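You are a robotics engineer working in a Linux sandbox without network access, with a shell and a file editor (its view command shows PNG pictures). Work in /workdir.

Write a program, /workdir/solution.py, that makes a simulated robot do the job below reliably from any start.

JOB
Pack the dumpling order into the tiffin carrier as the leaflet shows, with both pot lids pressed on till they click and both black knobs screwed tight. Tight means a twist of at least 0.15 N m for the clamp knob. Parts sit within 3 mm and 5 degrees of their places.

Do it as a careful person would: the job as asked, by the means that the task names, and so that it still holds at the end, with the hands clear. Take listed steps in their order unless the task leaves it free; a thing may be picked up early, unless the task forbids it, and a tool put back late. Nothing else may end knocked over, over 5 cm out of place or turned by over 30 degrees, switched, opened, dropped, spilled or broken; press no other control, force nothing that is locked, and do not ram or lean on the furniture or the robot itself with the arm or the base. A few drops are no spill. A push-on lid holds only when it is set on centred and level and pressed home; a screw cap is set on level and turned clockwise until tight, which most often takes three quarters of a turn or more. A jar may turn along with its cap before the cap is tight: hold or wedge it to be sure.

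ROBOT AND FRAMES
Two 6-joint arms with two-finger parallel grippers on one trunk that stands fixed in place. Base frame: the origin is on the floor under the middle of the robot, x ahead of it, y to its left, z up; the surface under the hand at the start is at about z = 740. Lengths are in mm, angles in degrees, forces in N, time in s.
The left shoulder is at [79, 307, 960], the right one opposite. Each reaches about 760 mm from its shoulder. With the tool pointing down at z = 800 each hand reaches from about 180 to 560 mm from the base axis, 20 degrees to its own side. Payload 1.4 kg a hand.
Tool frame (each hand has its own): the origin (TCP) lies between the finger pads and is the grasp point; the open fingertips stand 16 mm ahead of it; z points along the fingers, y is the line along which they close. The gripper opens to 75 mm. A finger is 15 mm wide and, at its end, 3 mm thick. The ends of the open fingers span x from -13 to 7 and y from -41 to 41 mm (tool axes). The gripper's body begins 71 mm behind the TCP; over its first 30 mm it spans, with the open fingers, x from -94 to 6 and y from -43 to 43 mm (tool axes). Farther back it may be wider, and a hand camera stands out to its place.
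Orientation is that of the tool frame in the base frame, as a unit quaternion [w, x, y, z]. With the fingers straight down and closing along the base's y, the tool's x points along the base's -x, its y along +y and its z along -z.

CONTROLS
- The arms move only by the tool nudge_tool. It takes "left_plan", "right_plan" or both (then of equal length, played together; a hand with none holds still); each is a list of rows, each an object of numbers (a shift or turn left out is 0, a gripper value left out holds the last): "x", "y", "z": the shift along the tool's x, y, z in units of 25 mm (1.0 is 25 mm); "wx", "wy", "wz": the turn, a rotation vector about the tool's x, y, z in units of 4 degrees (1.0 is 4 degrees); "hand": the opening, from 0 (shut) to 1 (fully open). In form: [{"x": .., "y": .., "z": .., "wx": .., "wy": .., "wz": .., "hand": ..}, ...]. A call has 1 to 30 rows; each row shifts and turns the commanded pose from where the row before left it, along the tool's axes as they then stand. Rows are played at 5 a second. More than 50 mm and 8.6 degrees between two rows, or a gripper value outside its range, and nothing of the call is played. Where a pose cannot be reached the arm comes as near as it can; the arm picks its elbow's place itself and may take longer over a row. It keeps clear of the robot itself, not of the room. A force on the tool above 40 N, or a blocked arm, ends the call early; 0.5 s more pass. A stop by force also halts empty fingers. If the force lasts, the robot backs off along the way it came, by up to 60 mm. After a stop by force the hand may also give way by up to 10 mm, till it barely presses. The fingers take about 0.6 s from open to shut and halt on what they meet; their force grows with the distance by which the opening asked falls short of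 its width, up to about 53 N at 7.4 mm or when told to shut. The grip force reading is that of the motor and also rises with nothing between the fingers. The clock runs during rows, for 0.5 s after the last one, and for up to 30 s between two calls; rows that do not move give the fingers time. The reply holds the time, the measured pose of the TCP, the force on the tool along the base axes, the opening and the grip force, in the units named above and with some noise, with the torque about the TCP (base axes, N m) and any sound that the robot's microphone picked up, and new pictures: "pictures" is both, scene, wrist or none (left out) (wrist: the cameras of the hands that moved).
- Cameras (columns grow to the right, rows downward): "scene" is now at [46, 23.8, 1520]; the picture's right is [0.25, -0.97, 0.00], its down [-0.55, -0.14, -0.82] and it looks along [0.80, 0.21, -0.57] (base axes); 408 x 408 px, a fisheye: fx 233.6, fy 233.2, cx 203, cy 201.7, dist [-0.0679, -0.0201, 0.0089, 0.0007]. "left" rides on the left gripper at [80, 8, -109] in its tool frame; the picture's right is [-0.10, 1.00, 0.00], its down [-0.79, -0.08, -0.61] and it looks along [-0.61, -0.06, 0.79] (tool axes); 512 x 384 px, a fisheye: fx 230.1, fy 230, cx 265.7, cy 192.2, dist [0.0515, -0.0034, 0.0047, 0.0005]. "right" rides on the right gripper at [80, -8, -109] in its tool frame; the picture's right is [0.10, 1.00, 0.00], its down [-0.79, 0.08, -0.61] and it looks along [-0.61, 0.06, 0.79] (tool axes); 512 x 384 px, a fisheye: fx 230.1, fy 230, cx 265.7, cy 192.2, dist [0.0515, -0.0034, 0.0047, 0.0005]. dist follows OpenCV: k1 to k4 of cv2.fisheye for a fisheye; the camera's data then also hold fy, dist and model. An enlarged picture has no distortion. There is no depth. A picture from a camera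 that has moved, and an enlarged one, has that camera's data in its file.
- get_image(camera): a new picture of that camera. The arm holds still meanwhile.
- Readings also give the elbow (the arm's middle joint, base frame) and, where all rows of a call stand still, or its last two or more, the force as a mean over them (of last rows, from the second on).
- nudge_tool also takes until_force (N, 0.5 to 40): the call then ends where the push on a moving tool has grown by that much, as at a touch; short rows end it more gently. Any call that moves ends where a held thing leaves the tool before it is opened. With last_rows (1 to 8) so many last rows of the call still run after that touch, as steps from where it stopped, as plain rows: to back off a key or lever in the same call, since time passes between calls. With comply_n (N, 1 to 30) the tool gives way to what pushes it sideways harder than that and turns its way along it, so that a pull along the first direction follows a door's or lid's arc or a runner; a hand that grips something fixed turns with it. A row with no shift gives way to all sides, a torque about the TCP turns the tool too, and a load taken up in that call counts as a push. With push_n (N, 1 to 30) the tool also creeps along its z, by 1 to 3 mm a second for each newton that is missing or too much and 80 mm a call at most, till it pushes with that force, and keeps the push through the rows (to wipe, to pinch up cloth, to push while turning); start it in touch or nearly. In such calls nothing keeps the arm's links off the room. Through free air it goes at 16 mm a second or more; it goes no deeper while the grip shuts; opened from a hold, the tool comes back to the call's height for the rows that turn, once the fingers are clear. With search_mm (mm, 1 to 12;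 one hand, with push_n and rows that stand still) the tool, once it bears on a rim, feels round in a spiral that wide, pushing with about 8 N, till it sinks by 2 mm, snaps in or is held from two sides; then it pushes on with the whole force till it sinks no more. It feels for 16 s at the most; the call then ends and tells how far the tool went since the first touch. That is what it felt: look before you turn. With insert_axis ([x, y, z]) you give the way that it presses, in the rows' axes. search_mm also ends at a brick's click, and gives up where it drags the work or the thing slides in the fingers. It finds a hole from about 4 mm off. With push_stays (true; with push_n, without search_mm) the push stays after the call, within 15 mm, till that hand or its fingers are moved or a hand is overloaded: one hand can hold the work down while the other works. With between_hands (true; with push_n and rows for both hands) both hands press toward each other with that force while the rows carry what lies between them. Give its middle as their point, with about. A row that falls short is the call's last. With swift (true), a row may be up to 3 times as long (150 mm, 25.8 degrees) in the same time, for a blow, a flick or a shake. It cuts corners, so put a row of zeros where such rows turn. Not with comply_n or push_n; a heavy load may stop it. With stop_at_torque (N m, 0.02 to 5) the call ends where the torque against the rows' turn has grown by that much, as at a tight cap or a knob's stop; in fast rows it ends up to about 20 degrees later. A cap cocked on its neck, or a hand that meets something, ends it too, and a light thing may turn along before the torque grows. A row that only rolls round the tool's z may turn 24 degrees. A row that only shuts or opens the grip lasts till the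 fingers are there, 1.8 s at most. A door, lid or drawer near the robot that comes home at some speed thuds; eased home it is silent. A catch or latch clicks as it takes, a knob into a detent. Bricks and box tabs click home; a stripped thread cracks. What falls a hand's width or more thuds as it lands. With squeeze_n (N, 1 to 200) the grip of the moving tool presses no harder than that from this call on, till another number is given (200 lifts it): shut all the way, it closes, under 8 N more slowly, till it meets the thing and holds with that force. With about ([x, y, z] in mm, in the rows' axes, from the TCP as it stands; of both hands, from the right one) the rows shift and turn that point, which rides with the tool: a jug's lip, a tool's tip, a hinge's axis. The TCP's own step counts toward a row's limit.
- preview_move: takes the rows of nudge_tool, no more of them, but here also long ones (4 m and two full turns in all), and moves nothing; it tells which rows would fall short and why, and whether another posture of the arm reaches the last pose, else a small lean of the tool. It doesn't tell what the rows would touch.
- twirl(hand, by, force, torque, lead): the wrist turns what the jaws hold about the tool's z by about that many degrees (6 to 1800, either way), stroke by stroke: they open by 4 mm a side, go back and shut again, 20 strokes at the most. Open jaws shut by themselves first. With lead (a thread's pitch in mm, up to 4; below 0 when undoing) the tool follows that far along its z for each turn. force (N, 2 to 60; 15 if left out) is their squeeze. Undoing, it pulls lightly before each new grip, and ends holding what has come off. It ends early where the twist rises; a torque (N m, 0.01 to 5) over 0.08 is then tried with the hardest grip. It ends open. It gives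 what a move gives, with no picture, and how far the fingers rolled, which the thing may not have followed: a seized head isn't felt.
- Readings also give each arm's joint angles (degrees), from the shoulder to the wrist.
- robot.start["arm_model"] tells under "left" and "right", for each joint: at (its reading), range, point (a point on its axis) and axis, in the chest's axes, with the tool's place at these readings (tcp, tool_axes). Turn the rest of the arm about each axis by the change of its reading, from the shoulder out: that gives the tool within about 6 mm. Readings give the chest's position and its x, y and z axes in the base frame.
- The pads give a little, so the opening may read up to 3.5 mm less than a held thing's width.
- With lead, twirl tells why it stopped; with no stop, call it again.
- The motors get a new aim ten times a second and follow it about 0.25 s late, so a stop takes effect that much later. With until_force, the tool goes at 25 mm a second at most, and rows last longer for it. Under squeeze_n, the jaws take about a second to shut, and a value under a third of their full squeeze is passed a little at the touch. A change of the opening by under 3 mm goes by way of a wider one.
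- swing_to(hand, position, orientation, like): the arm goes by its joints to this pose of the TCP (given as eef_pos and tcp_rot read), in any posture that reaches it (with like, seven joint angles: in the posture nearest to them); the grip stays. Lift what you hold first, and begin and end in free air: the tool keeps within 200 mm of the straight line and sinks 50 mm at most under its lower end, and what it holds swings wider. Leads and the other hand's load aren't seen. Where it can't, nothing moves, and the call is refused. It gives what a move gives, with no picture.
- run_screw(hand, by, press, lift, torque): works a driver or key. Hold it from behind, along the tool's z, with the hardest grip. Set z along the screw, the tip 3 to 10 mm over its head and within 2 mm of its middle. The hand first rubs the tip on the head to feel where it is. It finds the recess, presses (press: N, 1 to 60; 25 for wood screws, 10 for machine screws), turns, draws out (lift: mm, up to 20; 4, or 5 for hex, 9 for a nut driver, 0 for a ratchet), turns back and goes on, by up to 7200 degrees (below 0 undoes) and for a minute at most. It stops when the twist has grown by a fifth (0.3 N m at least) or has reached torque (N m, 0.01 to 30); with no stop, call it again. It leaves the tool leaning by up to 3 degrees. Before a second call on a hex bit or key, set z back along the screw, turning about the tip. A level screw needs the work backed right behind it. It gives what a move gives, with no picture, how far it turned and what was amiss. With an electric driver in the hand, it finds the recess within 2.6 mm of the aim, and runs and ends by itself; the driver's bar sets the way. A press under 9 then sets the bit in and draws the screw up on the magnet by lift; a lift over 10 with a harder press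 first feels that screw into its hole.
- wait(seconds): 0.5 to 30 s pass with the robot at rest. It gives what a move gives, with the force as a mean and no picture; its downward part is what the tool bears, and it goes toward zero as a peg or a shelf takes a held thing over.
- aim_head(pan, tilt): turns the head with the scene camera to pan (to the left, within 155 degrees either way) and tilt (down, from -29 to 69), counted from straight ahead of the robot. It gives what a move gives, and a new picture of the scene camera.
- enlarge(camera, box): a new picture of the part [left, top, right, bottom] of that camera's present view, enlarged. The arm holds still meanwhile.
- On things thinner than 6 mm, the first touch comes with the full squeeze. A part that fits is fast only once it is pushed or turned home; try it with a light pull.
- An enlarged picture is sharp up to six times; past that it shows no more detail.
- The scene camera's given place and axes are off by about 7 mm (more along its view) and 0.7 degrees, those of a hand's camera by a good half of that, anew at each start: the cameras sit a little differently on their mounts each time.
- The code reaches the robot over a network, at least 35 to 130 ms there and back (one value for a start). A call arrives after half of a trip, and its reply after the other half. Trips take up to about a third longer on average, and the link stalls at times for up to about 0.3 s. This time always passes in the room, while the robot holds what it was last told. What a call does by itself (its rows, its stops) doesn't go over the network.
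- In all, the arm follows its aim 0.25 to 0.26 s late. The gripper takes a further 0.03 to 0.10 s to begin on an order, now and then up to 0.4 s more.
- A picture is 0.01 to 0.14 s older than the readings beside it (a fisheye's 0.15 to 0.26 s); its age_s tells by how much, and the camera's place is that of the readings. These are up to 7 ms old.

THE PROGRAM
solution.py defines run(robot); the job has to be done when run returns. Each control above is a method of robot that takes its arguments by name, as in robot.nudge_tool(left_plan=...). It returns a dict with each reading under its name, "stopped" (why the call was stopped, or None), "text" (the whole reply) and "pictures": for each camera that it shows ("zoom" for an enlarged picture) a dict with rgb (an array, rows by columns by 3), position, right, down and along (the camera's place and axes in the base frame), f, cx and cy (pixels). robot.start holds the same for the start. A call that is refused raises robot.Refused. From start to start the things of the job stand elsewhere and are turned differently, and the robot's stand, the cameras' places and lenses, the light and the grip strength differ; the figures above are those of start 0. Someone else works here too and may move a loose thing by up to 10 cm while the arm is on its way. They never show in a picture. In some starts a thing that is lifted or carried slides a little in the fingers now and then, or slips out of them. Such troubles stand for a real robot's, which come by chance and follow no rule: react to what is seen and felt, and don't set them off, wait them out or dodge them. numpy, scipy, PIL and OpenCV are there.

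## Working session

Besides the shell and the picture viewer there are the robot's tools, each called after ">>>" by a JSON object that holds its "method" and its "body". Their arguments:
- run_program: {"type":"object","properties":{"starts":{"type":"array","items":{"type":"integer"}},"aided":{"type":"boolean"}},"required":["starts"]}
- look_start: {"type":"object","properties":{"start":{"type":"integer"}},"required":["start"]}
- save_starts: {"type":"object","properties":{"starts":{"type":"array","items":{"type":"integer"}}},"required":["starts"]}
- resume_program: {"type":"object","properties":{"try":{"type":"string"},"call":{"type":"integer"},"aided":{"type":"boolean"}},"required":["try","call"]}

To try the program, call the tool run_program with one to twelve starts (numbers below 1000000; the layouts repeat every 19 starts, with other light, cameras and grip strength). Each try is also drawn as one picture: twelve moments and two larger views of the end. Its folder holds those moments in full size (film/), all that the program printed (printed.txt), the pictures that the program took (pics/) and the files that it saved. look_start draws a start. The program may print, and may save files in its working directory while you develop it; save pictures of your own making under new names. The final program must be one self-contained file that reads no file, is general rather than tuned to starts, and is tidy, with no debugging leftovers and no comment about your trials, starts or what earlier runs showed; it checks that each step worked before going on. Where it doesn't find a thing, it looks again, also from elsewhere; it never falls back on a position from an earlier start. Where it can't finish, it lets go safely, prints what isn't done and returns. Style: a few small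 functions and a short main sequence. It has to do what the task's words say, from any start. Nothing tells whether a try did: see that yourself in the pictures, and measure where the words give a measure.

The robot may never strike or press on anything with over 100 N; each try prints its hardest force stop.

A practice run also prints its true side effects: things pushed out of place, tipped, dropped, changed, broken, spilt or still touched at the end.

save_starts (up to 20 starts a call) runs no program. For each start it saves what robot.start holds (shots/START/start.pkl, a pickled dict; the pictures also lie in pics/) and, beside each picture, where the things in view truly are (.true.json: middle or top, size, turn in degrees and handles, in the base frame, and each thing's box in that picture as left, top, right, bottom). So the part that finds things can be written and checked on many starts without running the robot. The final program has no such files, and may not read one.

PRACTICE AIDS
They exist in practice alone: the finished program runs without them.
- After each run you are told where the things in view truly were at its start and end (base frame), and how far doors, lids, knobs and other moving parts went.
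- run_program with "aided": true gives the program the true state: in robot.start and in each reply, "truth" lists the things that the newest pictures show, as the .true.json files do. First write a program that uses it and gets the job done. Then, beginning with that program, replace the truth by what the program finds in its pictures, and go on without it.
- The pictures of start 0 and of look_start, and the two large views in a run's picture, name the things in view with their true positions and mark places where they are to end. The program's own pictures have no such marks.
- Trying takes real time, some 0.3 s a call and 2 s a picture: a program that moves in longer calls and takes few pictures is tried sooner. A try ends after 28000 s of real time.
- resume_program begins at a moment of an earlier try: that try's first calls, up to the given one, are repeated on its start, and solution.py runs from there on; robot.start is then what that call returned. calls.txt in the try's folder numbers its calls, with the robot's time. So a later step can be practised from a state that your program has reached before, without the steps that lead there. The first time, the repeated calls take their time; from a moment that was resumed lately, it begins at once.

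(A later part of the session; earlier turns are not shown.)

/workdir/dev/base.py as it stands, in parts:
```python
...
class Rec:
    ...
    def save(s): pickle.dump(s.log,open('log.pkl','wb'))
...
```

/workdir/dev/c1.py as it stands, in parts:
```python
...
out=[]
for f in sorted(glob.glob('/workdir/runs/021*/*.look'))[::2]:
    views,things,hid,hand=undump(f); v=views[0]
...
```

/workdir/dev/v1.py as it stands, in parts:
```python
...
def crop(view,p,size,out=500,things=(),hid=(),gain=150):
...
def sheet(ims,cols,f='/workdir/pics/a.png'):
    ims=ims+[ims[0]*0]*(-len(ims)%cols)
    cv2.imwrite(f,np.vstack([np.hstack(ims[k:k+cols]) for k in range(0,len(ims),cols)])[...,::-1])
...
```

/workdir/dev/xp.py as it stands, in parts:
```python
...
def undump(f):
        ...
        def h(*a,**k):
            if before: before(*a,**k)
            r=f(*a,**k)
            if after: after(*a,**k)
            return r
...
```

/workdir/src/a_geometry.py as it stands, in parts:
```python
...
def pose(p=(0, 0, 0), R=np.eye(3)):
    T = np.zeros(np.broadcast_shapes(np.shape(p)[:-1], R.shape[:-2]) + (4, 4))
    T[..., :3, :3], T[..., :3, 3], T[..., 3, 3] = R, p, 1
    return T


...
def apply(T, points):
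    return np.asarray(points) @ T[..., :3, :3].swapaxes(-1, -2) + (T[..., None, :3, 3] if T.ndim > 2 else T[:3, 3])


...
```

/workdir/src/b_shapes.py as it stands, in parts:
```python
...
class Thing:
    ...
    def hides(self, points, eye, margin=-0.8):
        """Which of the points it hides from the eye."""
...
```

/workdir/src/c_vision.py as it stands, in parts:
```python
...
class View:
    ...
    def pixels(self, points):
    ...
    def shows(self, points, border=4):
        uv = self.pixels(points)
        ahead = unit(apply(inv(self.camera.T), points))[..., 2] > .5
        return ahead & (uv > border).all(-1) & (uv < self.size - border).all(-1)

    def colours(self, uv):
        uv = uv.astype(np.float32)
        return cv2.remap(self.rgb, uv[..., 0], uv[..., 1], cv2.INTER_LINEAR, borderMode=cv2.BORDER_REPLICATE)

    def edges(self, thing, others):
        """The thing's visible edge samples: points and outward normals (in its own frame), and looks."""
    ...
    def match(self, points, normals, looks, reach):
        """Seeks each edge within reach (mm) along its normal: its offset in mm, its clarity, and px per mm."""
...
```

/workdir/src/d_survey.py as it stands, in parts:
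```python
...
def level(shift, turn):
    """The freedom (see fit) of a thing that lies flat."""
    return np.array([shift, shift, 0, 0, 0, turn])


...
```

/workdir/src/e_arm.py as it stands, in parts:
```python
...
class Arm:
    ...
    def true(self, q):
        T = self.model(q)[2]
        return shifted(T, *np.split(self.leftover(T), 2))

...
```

View /workdir/pics/b.png

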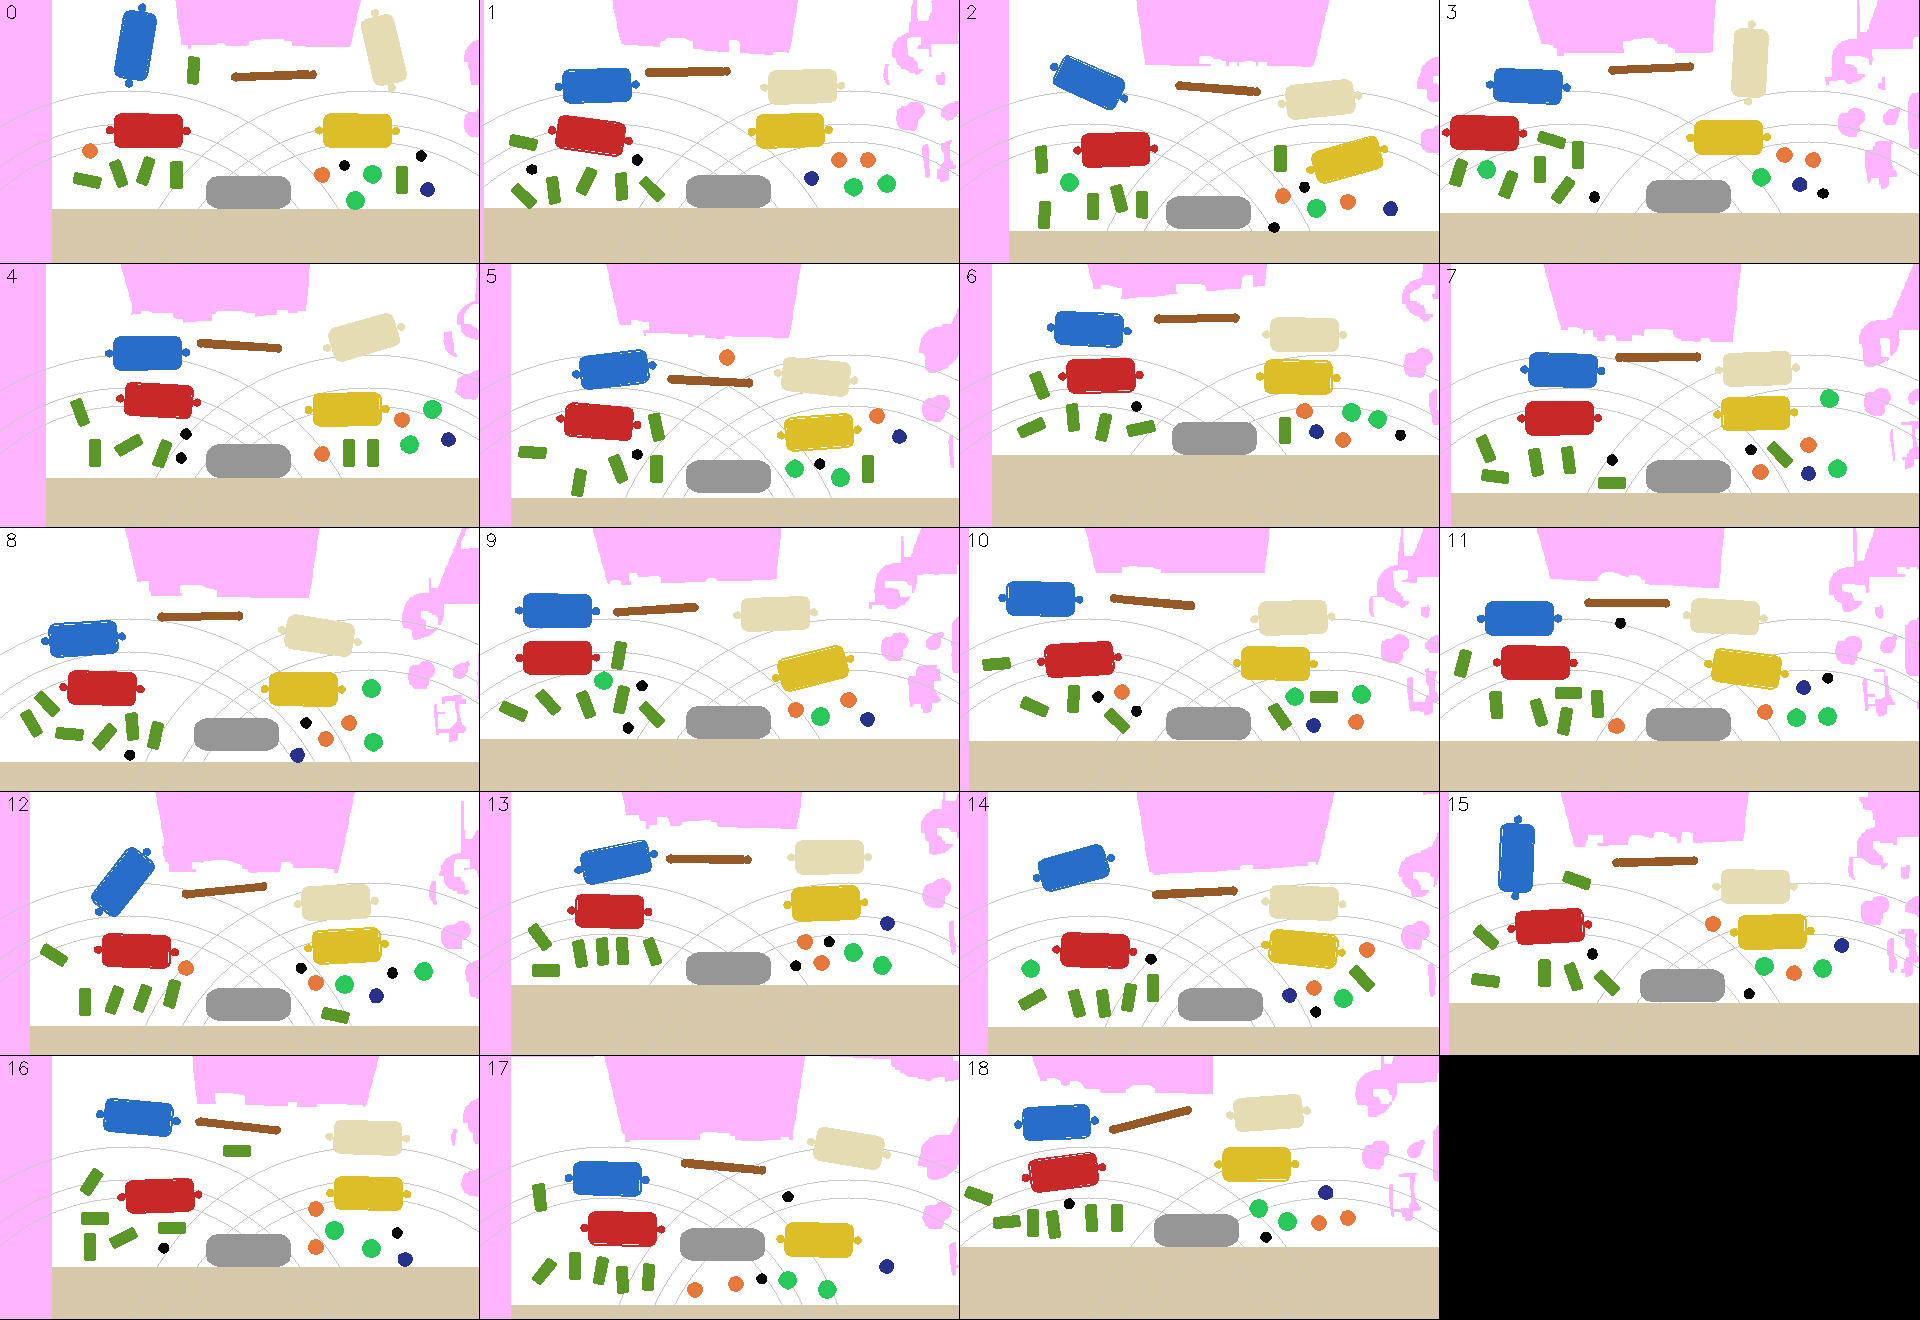

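```bash
cd /workdir/dev; export OMP_NUM_THREADS=1 OPENBLAS_NUM_THREADS=1; python3 - <<'E'
import json,glob
f=glob.glob('/workdir/shots/0/**/*scene*.true.json',recursive=True)[0]
d=json.load(open(f))
for t in (d if isinstance(d,list) else d['things']): print({k:v for k,v in t.items() if k!='box'})
E
cat > c2.py <<'E'
from load import *
from c1 import band,out as _o
E
cat > c2.py <<'E'
from load import *
def band(view,T,z):
    xs=np.arange(-8,8.01,.25); P=apply(T,box(xs,np.arange(-7,7.1,2),[z])); c=view.colours(view.pixels(P).reshape(len(xs),-1,2))[...,0].mean(1)
    c=c-np.minimum(ndimage.grey_opening(c,29),c); k=c.argmax(); m=c>c[k]/2; return (xs*c*m).sum()/(c*m).sum(),m.sum()*.25,c[k]
out=[]
for f in sorted(glob.glob('/workdir/runs/021*/*.look'))[::2]:
    views,things,hid,hand=undump(f); v=views[0]
    for p in things:
        if p.kind=='parcel' and not p.par and not p.held and norm(p.at-v.camera.at)<230 and v.shows(apply(p.T,p.shape.corners),15).all():
            if any(h.hides(apply(p.T,[(0,-8,17),(0,8,17)]),v.camera.at).any() for h in hid if h is not p): continue
            s,n=fit([v],[p],hid,{p:level(3,3)},3)[p]
            if s<.8 or n<60: continue
            e=apply(inv(p.T),v.camera.at)-(0,0,15); b=band(v,p.T,16); sg=np.sign(e[0]); p.T=p.T@pose((b[0],0,0))
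            P,N,L=v.edges(p,hid); off,cl,sc=v.match(apply(p.T,P),N@p.T[:3,:3].T,L,4)
            md=lambda m:np.median(off[m&(cl>.5)]) if (m&(cl>.5)).sum()>2 else np.nan
            sy=np.sign(e[1])
            out.append((abs(e[0])/e[2],abs(e[1])/e[2],b[0]*sg,md((P[:,0]*sg>22)&(abs(N[:,1])<.5)),md((P[:,0]*sg<-22)&(abs(N[:,1])<.5)),md((P[:,1]*sy>0)&(abs(N[:,0])<.3)),md((P[:,1]*sy<0)&(abs(N[:,0])<.3)),norm(e)))
out=np.array(out); print(len(out)); np.save('c2.npy',out)
for c in (0,1):
  for lo,hi in ((0,.1),(.1,.2),(.2,.4),(.4,.6),(.6,.8),(.8,1.2),(1.2,3)):
    m=(out[:,c]>lo)&(out[:,c]<=hi)
    if m.any(): print(lo,hi,m.sum(),np.nanmedian(out[m],0),np.nanstd(out[m],0)[2:7])
E
time python3 c2.py; grep -h "^t=" ../runs/02[123]*/log.txt
```

```text
{'name': 'carrier frame', 'centre': [628.0, -37.0, 815.0], 'size': [212.0, 80.0, 151.0], 'yaw': -92.0, 'tilt': 0, 'foot_top_z': [740.0, 891.0]}
{'name': 'parcel tin', 'centre': [786.0, 289.0, 758.0], 'size': [210.0, 84.0, 36.0], 'yaw': 171.0, 'tilt': 0, 'foot_top_z': [740.0, 776.0]}
{'name': 'steamed leaf parcel', 'centre': [465.0, 326.0, 748.0], 'size': [68.0, 28.0, 17.0], 'yaw': 20.0, 'tilt': 0, 'foot_top_z': [740.0, 757.0]}
{'name': 'steamed leaf parcel', 'centre': [472.0, 259.0, 748.0], 'size': [68.0, 28.0, 17.0], 'yaw': -16.0, 'tilt': 0, 'foot_top_z': [740.0, 757.0]}
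{'name': 'steamed leaf parcel', 'centre': [460.0, 114.0, 748.0], 'size': [68.0, 28.0, 17.0], 'yaw': 62.0, 'tilt': 0, 'foot_top_z': [740.0, 757.0]}
{'name': 'parcel tin', 'centre': [580.0, -269.0, 758.0], 'size': [210.0, 84.0, 36.0], 'yaw': -89.0, 'tilt': 0, 'foot_top_z': [740.0, 776.0]}
{'name': 'steamed leaf parcel', 'centre': [446.0, 405.0, 748.0], 'size': [68.0, 28.0, 17.0], 'yaw': 81.0, 'tilt': 0, 'foot_top_z': [740.0, 757.0]}
{'name': 'steamed leaf parcel', 'centre': [726.0, 143.0, 748.0], 'size': [68.0, 28.0, 17.0], 'yaw': 178.0, 'tilt': 0, 'foot_top_z': [740.0, 757.0]}
{'name': 'steamed leaf parcel', 'centre': [452.0, -69.0, 748.0], 'size': [68.0, 28.0, 17.0], 'yaw': -87.0, 'tilt': 0, 'foot_top_z': [740.0, 757.0]}
{'name': 'sauce tin', 'centre': [573.0, 254.0, 758.0], 'size': [210.0, 84.0, 36.0], 'yaw': -90.0, 'tilt': 0, 'foot_top_z': [740.0, 776.0]}
{'name': 'sauce pot', 'centre': [465.0, 23.0, 751.0], 'size': [38.0, 38.0, 22.0], 'yaw': 1.0, 'tilt': 0, 'foot_top_z': [740.0, 762.0]}
{'name': 'sauce pot', 'centre': [469.0, -182.0, 751.0], 'size': [38.0, 38.0, 22.0], 'yaw': 17.0, 'tilt': 0, 'foot_top_z': [740.0, 762.0]}
{'name': 'chilli dish', 'centre': [435.0, -447.0, 750.0], 'size': [35.0, 35.0, 20.0], 'yaw': 111.0, 'tilt': 0, 'foot_top_z': [740.0, 760.0]}
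{'name': 'tin cover', 'centre': [783.0, -332.0, 747.0], 'size': [210.0, 84.0, 14.0], 'yaw': -166.0, 'tilt': 0, 'foot_top_z': [740.0, 754.0]}
{'name': 'carrying handle', 'centre': [714.0, -58.0, 762.0], 'size': [212.0, 20.0, 44.0], 'yaw': -87.0, 'tilt': 0, 'foot_top_z': [740.0, 784.0]}
{'name': 'sauce pot lid', 'centre': [472.0, -308.0, 745.0], 'size': [45.0, 45.0, 10.0], 'yaw': -81.0, 'tilt': 0, 'foot_top_z': [740.0, 750.0]}
84
0.1 0.2 1 [  0.14   0.03   1.38  -1.33   1.27  -0.05  -0.12 150.37] [0. 0. 0. 0. 0.]
0.2 0.4 17 [  0.28   0.5   -1.05   0.64  -0.98  -0.07  -0.05 173.29] [1.15 1.22 1.   0.18 0.24]
0.4 0.6 38 [  0.48   0.29  -1.05   0.98  -0.78  -0.11  -0.09 173.34] [0.84 0.92 0.68 0.18 0.32]
0.6 0.8 13 [  0.68   0.09  -1.35   1.05  -1.15  -0.17  -0.14 184.29] [1.02 0.95 0.72 0.24 0.22]
0.8 1.2 13 [  0.91   0.08  -0.23  -0.08  -0.36  -0.11  -0.2  204.53] [0.86 0.73 0.63 0.2  0.28]
1.2 3 2 [  1.3    0.59  -1.43   0.71  -1.8   -0.1   -0.25 205.94] [0.05 0.14 0.02 0.06 0.02]
0 0.1 37 [  0.56   0.05  -1.06   0.93  -0.73  -0.17  -0.26 170.89] [0.82 0.85 0.62 0.21 0.22]
0.1 0.2 5 [  0.56   0.11  -1.27   1.01  -1.22  -0.29  -0.13 174.77] [0.66 0.65 0.49 0.16 0.1 ]
0.2 0.4 8 [  0.5    0.24  -0.94   0.92  -0.56  -0.14  -0.03 172.4 ] [0.83 0.9  0.33 0.16 0.17]
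0.4 0.6 15 [  0.44   0.53   0.91  -1.49   0.64  -0.05  -0.06 186.2 ] [1.11 1.12 0.95 0.16 0.2 ]
0.6 0.8 18 [  0.48   0.73  -1.59   0.91  -1.61  -0.02   0.13 199.  ] [0.71 0.72 0.68 0.07 0.33]
0.8 1.2 1 [  0.56   0.8   -1.87   1.87  -1.58  -0.17  -0.09 204.43] [0. 0. 0. 0. 0.]
t=1054 calls 666
t=538 calls 349
t=500 calls 303
t=1069 calls 660
t=1696 calls 1049
real	0m4.982s
user	0m4.744s
sys	0m0.183s
```

```bash
cd /workdir/dev; export OMP_NUM_THREADS=1 OPENBLAS_NUM_THREADS=1; python3 - <<'E'
from v1 import *
o=np.load('c2.npy'); print(np.histogram(o[:,2],np.arange(-3,3.1,.4))[0])
ims=[]
for f in sorted(glob.glob('/workdir/runs/021_start7/*.look'))[:80]:
    views,things,hid,hand=undump(f); v=views[0]
    for p in things:
        if p.kind=='parcel' and not p.par and not p.held and norm(p.at-v.camera.at)<172 and v.shows(apply(p.T,p.shape.corners),15).all() and len(ims)<8:
            ims.append(crop(v,apply(p.T,(0,0,8)),100,400,[p],hid))
sheet(ims,4); print(len(ims))
E
```

```text
[ 0  1  7 11 28 11  2  5  6  5  8  0  0  0  0]Traceback (most recent call last):
  File "<stdin>", line 9, in <module>
  File "/workdir/dev/v1.py", line 16, in sheet
    ims=ims+[ims[0]*0]*(-len(ims)%cols)
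             ~~~^^^
IndexError: list index out of range
```

```bash
cd /workdir/dev; export OMP_NUM_THREADS=1 OPENBLAS_NUM_THREADS=1; python3 - <<'E'
from v1 import *
ims=[]
for f in sorted(glob.glob('/workdir/runs/021_start*/*.look'))[::2]:
    views,things,hid,hand=undump(f); v=views[0]
    for p in things:
        if p.kind=='parcel' and not p.par and not p.held and norm(p.at-v.camera.at)<180 and v.shows(apply(p.T,p.shape.corners),15).all() and len(ims)<12:
            ims.append(crop(v,apply(p.T,(0,0,8)),100,400,[p],hid))
    if len(ims)==12: break
sheet(ims,4); print(len(ims))
E
```

```text
12
```

View /workdir/pics/a.png

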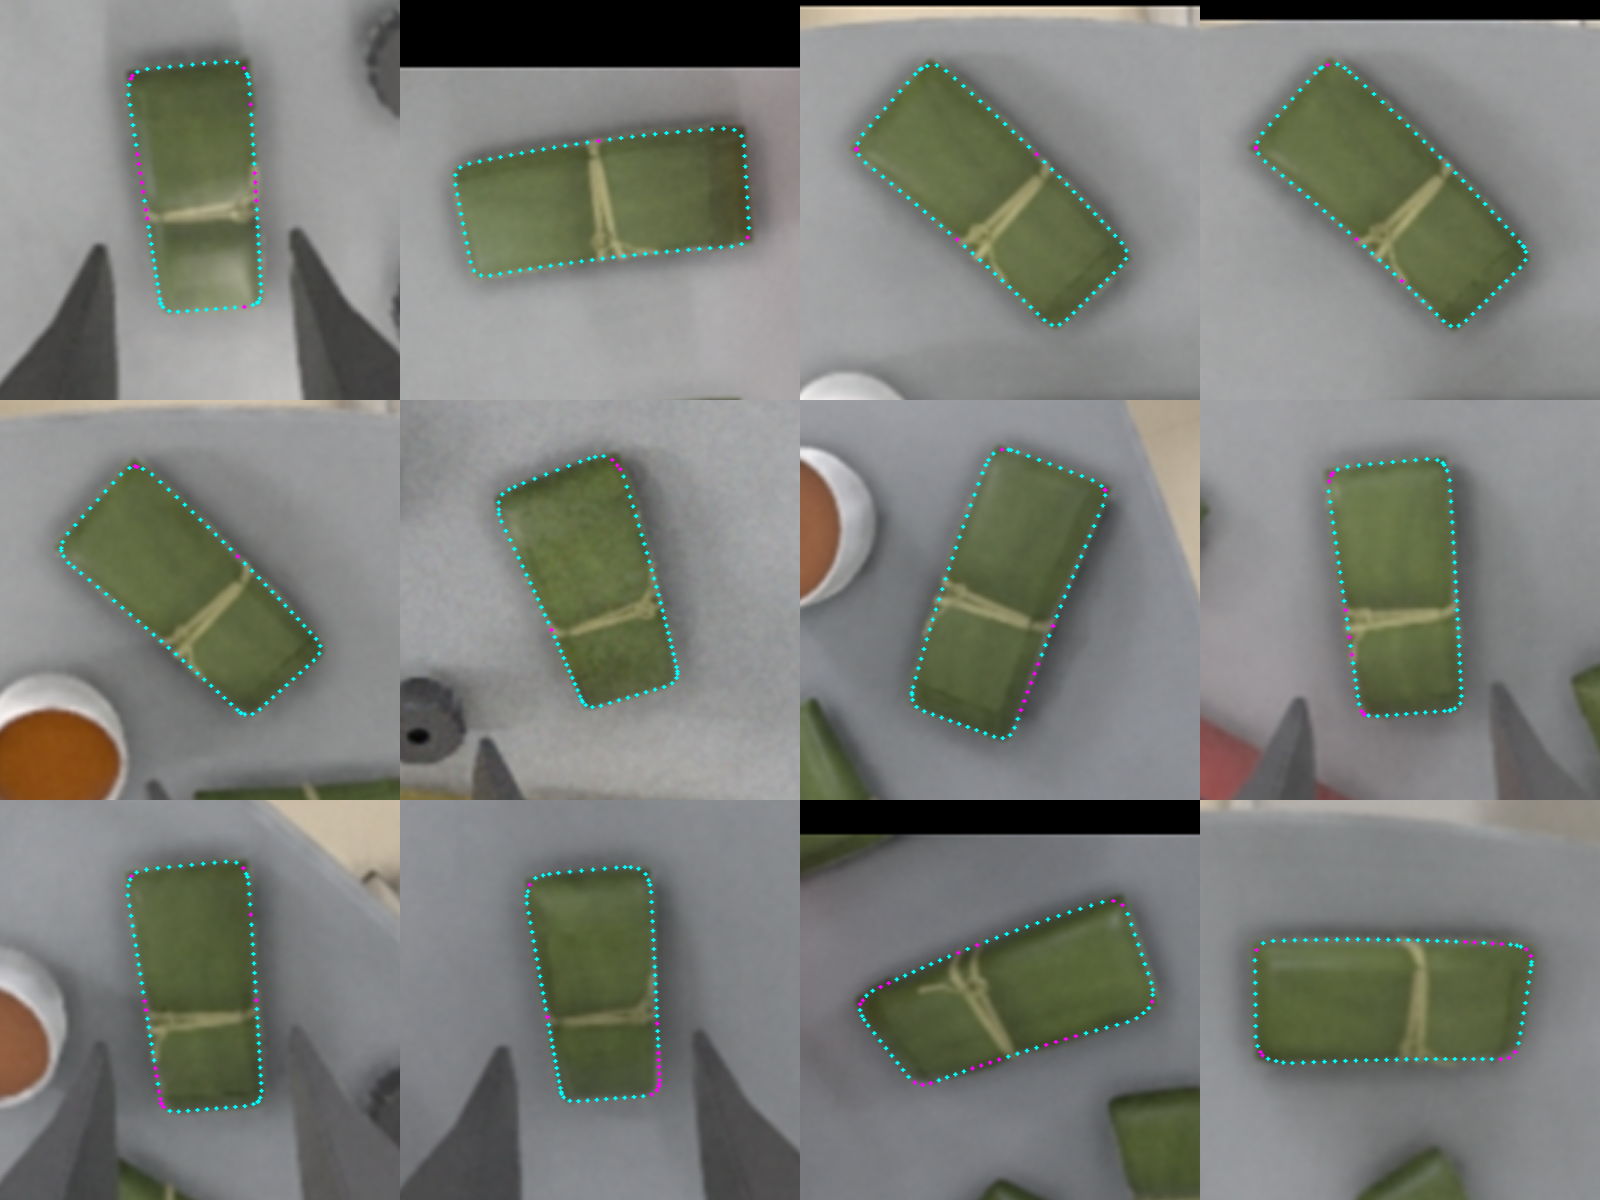

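```bash
cd /workdir/dev; export OMP_NUM_THREADS=1 OPENBLAS_NUM_THREADS=1; python3 - <<'E'
from v1 import *
ims=[]
for f in sorted(glob.glob('/workdir/runs/02[12]_start*/*set_down_see.look')):
    views,things,hid,hand=undump(f); v=views[0]
    ps=[p for p in things if p.kind=='parcel' and p.par]
    if not ps: continue
    p=min(ps,key=lambda p:norm(p.at-hand.at))
    if norm(p.at-hand.at)>110 or [t for t in things if t.kind=='red tin'][0].par: continue
    im=crop(v,apply(p.T,(0,0,8)),110,400,[p],hid); cv2.putText(im,f[14:32],(4,16),0,.5,(255,255,255),1); ims.append(im)
sheet(ims[:16],4); print(len(ims))
E
```

```text
17
```

View /workdir/pics/a.png

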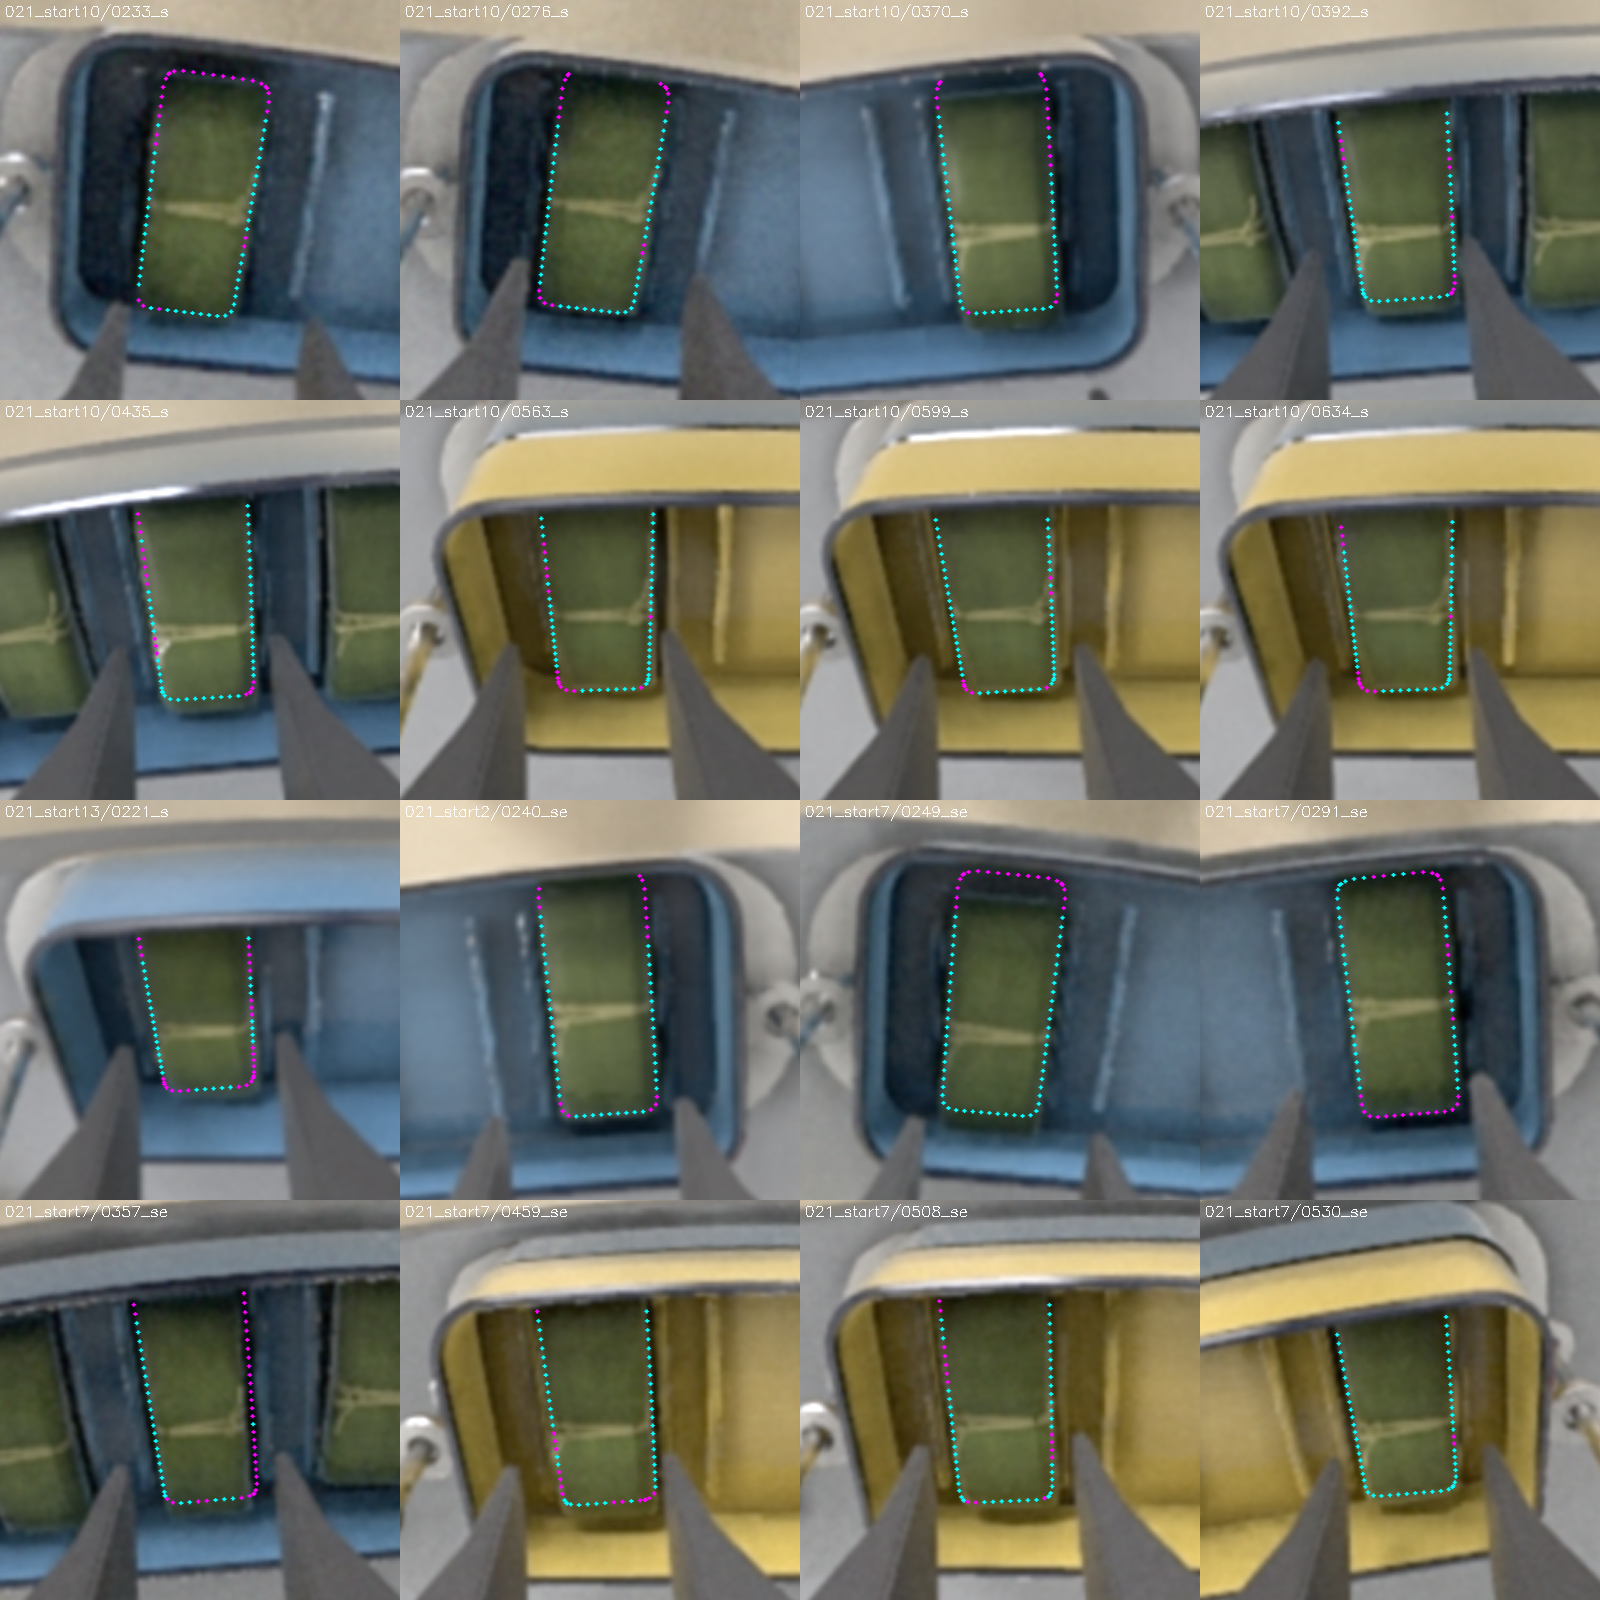

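```bash
cd /workdir/runs; sed 's/ LOW .*//' 021_start7/log.txt | sed -n '/== step 0/,/== step 2/p' | cut -c1-150; echo; sed 's/ LOW .*//' 023_start7/log.txt | cut -c1-170 | sed -n '1,400p' | grep -v "^\['" | tail -150 | head -90
```

```text
== step 0 blue tin 0
-- pick blue tin [624.1 315.7 740.0 88.8] left cost 0.6 tilt 14 [-1.6 41.0 26.4]
[163] reach_for_see 0.72 l [-0.2 -0.1 0.9 0.5 0.2 -0.2] | blue tin 0.82 [3.3 2.7 0.0 0.0 -0.0 -0.2]
    arrive 1 miss 0.7 
[165] reach_for_see 0.72 l [0.3 -0.0 0.6 -0.0 -0.2 -0.1] | blue tin 0.82 [0.4 0.0 0.0 -0.0 0.0 0.3]
    arrive 1 miss 1.3 
[170] pick_up_check_held 0.66 l [-0.3 2.8 -0.7 -0.0 -0.0 0.4] | pads 0.61 [-3.1 -1.0 -2.1 -0.0 0.2 0.0]
   width 2.6
[172] align_check_held 0.69 l [0.8 0.5 0.3 -0.0 0.0 0.2] | pads 0.71 [-2.7 -1.1 -2.9 -0.0 0.7 0.3]
    arrive 6 miss 1.8 [1.0 0.7 -1.5 0.2 0.0 0.1]
[182] align_check_held 0.76 l [-1.0 -0.5 -0.4 -0.0 -0.1 -0.3] | pads 0.65 [-2.9 -0.7 -3.2 -0.3 0.3 0.1]
    arrive 6 miss 0.8 [0.5 0.2 -0.1 -0.0 -0.1 0.2]
[192] align_check_held 0.79 l [0.3 0.3 0.0 -0.1 -0.1 0.1] | pads 0.63 [-2.9 -0.7 -3.2 -0.3 0.2 0.2]
    arrive 6 miss 1.7 [-0.1 -1.2 0.9 -0.3 -0.2 0.0]
[202] align_check_held 0.80 l [-0.0 0.1 -0.2 0.0 -0.1 0.0] | pads 0.65 [-2.9 -0.8 -3.3 -0.3 0.2 0.2]
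    arrive 3 miss 0.6 
[209] align_check_held 0.79 l [0.1 -0.1 -0.1 -0.0 -0.1 0.0] | pads 0.66 [-2.9 -0.8 -3.3 -0.2 0.2 0.2]
[214] thread_check_held 0.78 l [0.2 -0.1 -0.6 0.0 0.0 0.1] | pads 0.66 [-2.9 -0.7 -3.3 -0.2 0.3 0.1]
[216] thread_check_held 0.64 l [0.4 -0.6 -0.1 -0.1 0.0 0.0] | pads 0.68 [-2.7 -1.0 -2.9 -0.1 0.7 0.2]
[218] thread_check_held 0.64 l [0.0 -0.6 0.3 -0.0 0.2 -0.3] | pads 0.65 [-2.8 -0.8 -3.1 -0.1 0.7 0.1]
[220] thread_check_held 0.69 l [0.2 -0.4 0.5 0.0 0.1 -0.1] | pads 0.68 [-2.7 -0.9 -3.0 -0.0 0.8 0.2]
[222] thread_check_held 0.72 l [-0.0 0.4 0.5 -0.1 -0.1 -0.1] | pads 0.72 [-2.7 -1.0 -3.0 0.0 0.8 0.3]
[227] ih2_is_home 0.74 l [-0.4 -0.6 -1.3 0.2 -0.1 0.1] | blue tin 0.72 [0.9 0.3 1.0 0.9 -0.3 0.0]
-- home blue tin True
== step 1 parcel -49.5
-- pick parcel [431.0 -226.9 740.0 90.1] right cost 0.2 tilt 10 [1.9 0.0 24.5]
[230] reach_for_see 0.81 r [0.8 -0.7 -0.8 0.3 -0.3 0.0] | parcel 0.92 [-0.2 -0.0 -0.0 -0.0 -0.0 -0.6]
    arrive 2 miss 1.0 
[233] reach_for_see 0.81 r [-0.1 0.2 -0.0 -0.0 -0.0 -0.0] | parcel 0.94 [-0.2 -0.4 -0.0 -0.0 -0.0 -0.0]
[237] pick_up_check_held 0.79 r [-0.3 1.1 -0.4 0.2 -0.1 0.2] | pads 0.91 [0.2 0.1 -1.2 0.0 2.6 -0.0]
   width 22.7
[240] align_check_held 0.74 r [1.4 -0.7 -0.0 0.0 -0.2 -0.2] | pads 0.93 [1.9 -0.3 -3.4 0.1 2.1 -0.1]
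    arrive 1 miss 0.9 
[242] align_check_held 0.74 r [0.4 0.0 -0.6 -0.1 -0.0 -0.1] | pads 0.62 [4.6 0.0 -2.7 0.0 3.3 -0.0]
    arrive 2 miss 0.7 
[245] align_check_held 0.71 r [-0.4 0.4 0.2 0.0 0.0 -0.1] | pads 0.56 [5.1 0.1 -3.5 0.0 3.8 -0.1]
[249] set_down_see 0.72 r [-1.3 2.0 0.0 -0.1 0.1 0.4] | parcel 0.73 [-0.7 1.8 0.0 0.0 -0.0 -0.3]
-- lies parcel [-50.2 1.8 3.0 -90.3] world [365.9 -49.3 750.2 0.2]
== step 2 parcel 49.5

    arrive 1 miss 0.4 
[1002] lk_check_held 0.67 r [0.1 -0.0 0.3 -0.1 -0.2 0.2] | pads 0.68 [-1.5 0.8 0.4 0.0 -0.6 0.0]
    knob h16 [1002] hand [369.9 -94.2 908.1] F [1.1, -0.6, 0.8] M [0.0, -0.03, 0.0] w 25.0 [-95.6 -0.4 148.2] tilt 0.2
[1006] lk_check_held 0.67 r [-1.0 1.2 0.9 -0.0 -0.1 0.3] | pads 0.69 [-1.5 0.8 0.3 0.0 -0.5 0.0]
    knob h12 [1006] hand [369.4 -94.6 907.3] F [-0.5, 1.0, 1.7] M [0.02, -0.04, 0.02] w 25.0 [-95.9 -0.0 147.5] tilt 0.3
[1010] lk_check_held 0.68 r [-0.3 0.0 0.1 -0.1 -0.2 0.0] | pads 0.79 [-2.8 0.7 1.5 0.0 0.2 0.0]
    knob h8 [1010] hand [368.5 -95.3 900.0] F [0.3, -0.3, 0.1] M [0.01, 0.0, 0.01] w 25.0 [-96.1 1.5 138.9] tilt 1.2
[1014] lk_check_held 0.68 r [-0.2 -0.1 0.6 -0.0 -0.2 -0.1] | pads 0.83 [-4.0 0.6 3.0 0.1 1.0 0.0]
    knob h4 [1014] hand [367.9 -95.4 898.0] F [-0.8, 0.0, 1.8] M [-0.02, -0.12, 0.0] w 25.0 [-95.3 2.8 135.5] tilt 1.5
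[1018] lk_check_held 0.69 r [-0.4 0.6 0.3 -0.2 -0.1 -0.0] | pads 0.83 [-4.2 0.6 3.4 0.1 0.9 0.0]
    knob h0 [1018] hand [367.6 -95.1 898.2] F [-1.9, 1.0, 3.8] M [-0.05, -0.04, -0.03] w 25.0 [-94.4 3.5 135.4] tilt 0.5
[1022] lk_check_held 0.68 r [-0.3 0.3 -0.4 0.0 0.0 -0.1] | pads 0.78 [-4.9 0.6 4.2 0.1 1.0 0.0]
    knob h-4 [1022] hand [367.4 -94.8 897.6] F [-2.0, 1.7, 5.9] M [-0.03, -0.03, -0.01] w 25.0 [-93.6 4.2 134.0] tilt 0.4
turn 180
[1026] lk_check_held 0.58 r [0.1 -0.6 -0.1 -0.1 0.2 0.1] | pads 0.83 [-4.4 0.7 3.6 0.1 0.7 -0.0]
    rolled 45 [1026] hand [367.3 -95.7 897.9] F [-2.5, -0.8, 1.7] M [0.05, -0.28, 0.01] w 25.0 [-93.3 1.4 134.8] tilt 1.0
[1030] lk_check_held 0.64 r [-0.1 -0.5 -0.5 0.3 0.0 -0.2] | pads 0.74 [-4.2 0.5 3.3 0.1 0.6 -0.0]
    rolled 90 [1030] hand [366.3 -95.7 897.0] F [-1.4, 1.3, 2.5] M [-0.08, -0.17, 0.03] w 25.0 [-94.1 -0.7 134.2] tilt 1.6
[1034] lk_check_held 0.63 r [-0.7 0.3 0.7 0.3 0.4 -0.1] | pads 0.76 [-4.6 0.5 3.7 0.1 0.9 0.0]
    rolled 135 [1034] hand [365.9 -95.0 897.8] F [0.2, 0.6, 2.2] M [0.11, -0.02, -0.01] w 25.0 [-95.9 -2.1 134.5] tilt 2.6
[1038] lk_check_held 0.70 r [-0.0 0.4 0.8 -0.2 0.1 0.3] | pads 0.75 [-4.1 0.7 2.8 0.0 0.6 -0.0]
    rolled 180 [1038] hand [366.6 -93.9 898.2] F [-0.6, 0.6, 2.5] M [0.14, -0.11, 0.01] w 25.0 [-97.7 -1.7 135.7] tilt 2.5
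[1042] lk_check_held 0.72 r [1.1 -0.9 -1.3 -0.1 -0.4 -0.4] | pads 0.77 [-4.1 0.7 2.9 0.0 0.6 -0.0]
    pulled [1042] hand [366.7 -93.8 898.4] F [-1.4, 0.0, -8.3] M [0.04, -0.01, -0.02] w 25.0 [-97.7 -1.6 135.8] tilt 2.5
[1046] lk_check_held 0.69 r [-0.4 -0.4 1.2 -0.1 0.3 -0.1] | pads 0.75 [-3.9 0.7 2.7 0.0 0.5 -0.0]
    back [1046] hand [366.8 -93.8 898.2] F [1.0, 0.9, 3.0] M [-0.05, -0.08, -0.05] w 25.0 [-97.7 -1.5 135.9] tilt 2.3
twirl ['left_torque: [0.02, 0.01, 0.03]', 'right_torque: [0.01, -0.02, 0.0]', 'stops so far: 1, the hardest at 40 N', 'fingers rolled: 270.0', 'strokes: 3']
[1050] attempt_knob 0.62 r [-0.0 0.9 -1.5 0.2 -0.1 0.2] | knob 0.71 [1.5 2.0 0.7 -0.3 0.2 0.0]
   knob [-96.2 0.4 136.6] (np.float64(0.7144891168760217), 115) hand over knob [-0.4 -1.4 20.2] 59.5
   re-centred 4.438637167419247
twirl ['left_torque: [0.02, -0.01, 0.03]', 'right_torque: [0.01, 0.0, 0.01]', 'stops so far: 1, the hardest at 40 N', 'fingers rolled: 270.0', 'strokes: 3']
[1055] attempt_knob 0.72 r [-0.7 0.4 0.8 -0.0 -0.1 -0.1] | knob 0.77 [-0.1 0.3 0.2 -0.1 -0.0 -0.0]
   knob [-96.3 0.7 136.8] (np.float64(0.766525309194218), 132) hand over knob [-5.8 -3.0 27.6] 39.7
   re-centred 5.433216811165758
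twirl ['left_torque: [0.04, 0.04, -0.02]', 'right_torque: [0.02, 0.0, 0.01]', 'stops so far: 1, the hardest at 40 N', 'fingers rolled: 720.0', 'strokes: 5']
[1060] attempt_knob 0.74 r [0.3 -0.4 0.4 0.1 0.1 -0.2] | knob 0.83 [0.1 0.2 -1.2 -0.1 0.0 -0.0]
   knob [-96.1 1.0 135.6] (np.float64(0.8333333333333334), 132) hand over knob [-2.5 1.2 26.5] 38.7
   re-centred 5.804849161139667
twirl ['left_torque: [-0.02, -0.02, -0.05]', 'right_torque: [0.0, -0.02, 0.04]', 'stops so far: 1, the hardest at 40 N', 'fingers rolled: 720.0', 'strokes: 5']
[1065] attempt_knob 0.71 r [0.0 0.2 -0.0 0.0 -0.2 0.1] | knob 0.83 [0.0 -0.3 -1.8 0.0 -0.1 -0.0]
   knob [-96.1 0.7 133.8] (np.float64(0.8333333333333334), 132) hand over knob [-1.9 -1.1 26.1] 38.7
   re-centred 5.06852818498528
twirl ['left_torque: [0.01, 0.01, 0.03]', 'right_torque: [0.0, -0.02, -0.02]', 'stops so far: 1, the hardest at 40 N', 'fingers rolled: 700.0', 'strokes: 6']
[1070] attempt_knob 0.50 r [1.2 -1.5 0.2 -0.4 0.2 -0.2] | knob 0.69 [-0.1 0.1 -1.8 -0.1 0.0 -0.0]
   knob [-96.2 0.8 132.0] (np.float64(0.689922480620155), 129) hand over knob [-0.7 1.5 25.7] 74.9
   re-centred 5.640280504895851
   [1072] stopped: the twist at the wrist rose to the torque asked for
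twirl ['left_torque: [-0.03, 0.05, 0.01]', 'right_torque: [0.02, -0.01, -0.03]', 'stops so far: 1, the hardest at 40 N', 'fingers rolled: 18.0', 'strokes: 2', 'stopped: t
[1075] attempt_knob 0.56 r [-0.3 1.5 -0.4 -0.2 0.2 0.4] | knob 0.81 [-0.1 0.2 -0.7 -0.0 -0.1 -0.0]
   knob [-96.3 1.0 131.3] (np.float64(0.8100476178985375), 104) hand over knob [0.0 -0.8 22.3] 40.0
[1081] attempt_knob 0.57 r [0.3 -0.3 -1.2 0.4 -0.1 0.0] | knob 0.82 [-0.2 -0.1 -0.6 0.0 -0.0 -0.0]
   knob [-96.5 0.9 130.7] (np.float64(0.8231232000721825), 126)
-- pick knob [401.9 194.1 740.0 -0.2] left cost 0.0 tilt 0 [0.0 0.0 19.5]
[1084] reach_for_see 0.68 l [2.6 -0.0 1.3 0.8 0.4 0.1] | knob 0.71 [0.1 -0.2 -0.0 0.0 0.0 -0.0]
    arrive 3 miss 1.1 
[1088] reach_for_see 0.72 l [0.0 0.6 0.4 0.1 -0.0 -0.1] | knob 0.64 [0.2 0.1 -0.0 -0.0 -0.0 0.0]
[1092] pick_up_check_held 0.71 l [-0.3 -0.8 -1.0 -0.0 0.0 0.1] | pads 1.00 [-1.7 -0.4 -1.1 0.0 0.0 0.0]
   width 24.6
[1094] align_check_held 0.57 l [-0.2 -0.1 -0.4 -0.3 0.3 -0.2] | pads 0.71 [-1.8 -0.4 -0.9 0.0 -0.1 0.0]
    arrive 6 miss 0.6 [0.0 -0.5 -0.2 -0.0 0.1 -0.1]
[1103] align_check_held 0.57 l [-0.3 1.4 -0.4 -0.7 -0.4 -0.2] | pads 0.82 [-0.9 -0.2 -2.6 0.0 -1.0 -0.0]
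    arrive 6 miss 1.8 [-0.9 -0.5 -2.0 0.3 0.2 -0.2]
[1112] align_check_held 0.59 l [0.2 0.4 0.3 -0.1 -0.1 0.2] | pads 0.92 [-0.1 0.2 -3.4 -0.0 -1.5 -0.0]
    arrive 6 miss 0.5 [-0.4 0.1 -0.6 -0.1 -0.2 0.1]
[1121] align_check_held 0.57 l [-0.1 0.3 0.1 -0.1 -0.0 0.0] | pads 0.81 [0.4 0.5 -3.8 -0.0 -1.9 -0.0]
[1125] lk_check_held 0.59 l [0.1 -0.2 0.9 0.2 -0.0 -0.2] | pads 0.84 [0.7 0.6 -4.2 -0.0 -2.2 -0.0]
    knob h16 [1125] hand [366.9 98.2 909.7] F [0.5, -0.2, 3.2] M [0.01, 0.05, 0.01] w 24.6 [96.6 -0.6 154.4] tilt 0.2
[1127] align_check_held 0.60 l [-0.4 -1.3 0.1 0.3 0.0 0.0] | pads 0.67 [1.7 0.1 -4.2 0.0 -2.2 0.0]
    arrive 6 miss 0.9 [-0.6 0.7 0.1 -0.1 -0.0 -0.0]
[1136] align_check_held 0.56 l [0.2 0.8 -0.7 -0.3 0.2 -0.0] | pads 0.62 [0.6 0.1 -4.3 0.0 -2.1 0.0]
    arrive 6 miss 1.0 [0.0 -0.9 -0.5 0.2 0.3 0.2]
[1145] align_check_held 0.60 l [0.1 0.5 -0.3 -0.1 -0.1 0.1] | pads 0.90 [1.3 0.4 -4.7 0.0 -2.4 -0.0]
    arrive 1 miss 0.3 
[1149] align_check_held 0.60 l [-0.0 0.0 0.2 -0.0 0.0 0.1] | pads 0.76 [2.3 0.7 -5.8 0.0 -2.9 -0.0]
    arrive 4 miss 0.4 
[1156] align_check_held 0.58 l [0.0 -0.2 0.2 0.0 0.1 0.0] | pads 0.64 [2.3 0.5 -6.0 0.0 -3.0 -0.0]
    arrive 6 miss 0.5 [-0.2 0.4 0.3 0.0 -0.1 -0.0]
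[1165] align_check_held 0.60 l [-0.1 -0.3 0.4 0.0 0.2 0.0] | pads 0.61 [3.1 0.6 -6.7 0.0 -3.4 -0.0]
    arrive 6 miss 1.0 [-0.3 0.3 1.2 -0.1 -0.0 0.2]
[1175] lk_check_held 0.60 l [-0.6 -1.0 1.0 0.2 -0.4 -0.2] | pads 0.61 [2.7 0.3 -6.4 0.1 -3.3 -0.0]
    knob h16 [1175] hand [363.9 95.8 908.6] F [-0.9, -1.7, 9.7] M [0.05, 0.09, 0.02] w 24.6 [95.8 1.0 155.7] tilt 1.3
[1177] align_check_held 0.57 l [-0.1 -0.9 -0.9 0.3 0.1 0.1] | pads 0.58 [3.4 0.1 -6.1 0.1 -3.3 0.0]
    arrive 1 miss 0.5 
[1181] align_check_held 0.60 l [-0.2 0.8 -0.2 -0.3 0.1 -0.1] | pads 0.68 [3.5 0.5 -7.1 0.1 -3.8 -0.0]
    arrive 6 miss 1.0 [0.7 0.5 0.9 -0.0 -0.1 -0.1]
[1190] align_check_held 0.60 l [0.2 0.1 0.3 -0.0 -0.0 0.0] | pads 0.66 [4.4 0.9 -8.1 0.0 -4.3 -0.0]
    arrive 6 miss 1.8 [1.3 -0.4 1.6 -0.2 -0.4 0.0]
[1199] align_check_held 0.62 l [0.8 1.1 0.8 0.0 -0.2 0.2] | pads 0.71 [4.8 0.7 -8.5 0.1 -4.4 -0.0]
    arrive 6 miss 2.2 [1.3 -0.1 2.3 0.1 -0.6 -0.2]
[1208] align_check_held 0.62 l [0.8 0.6 0.4 0.1 -0.1 0.1] | pads 0.78 [5.3 0.4 -9.0 0.1 -4.6 0.0]
```

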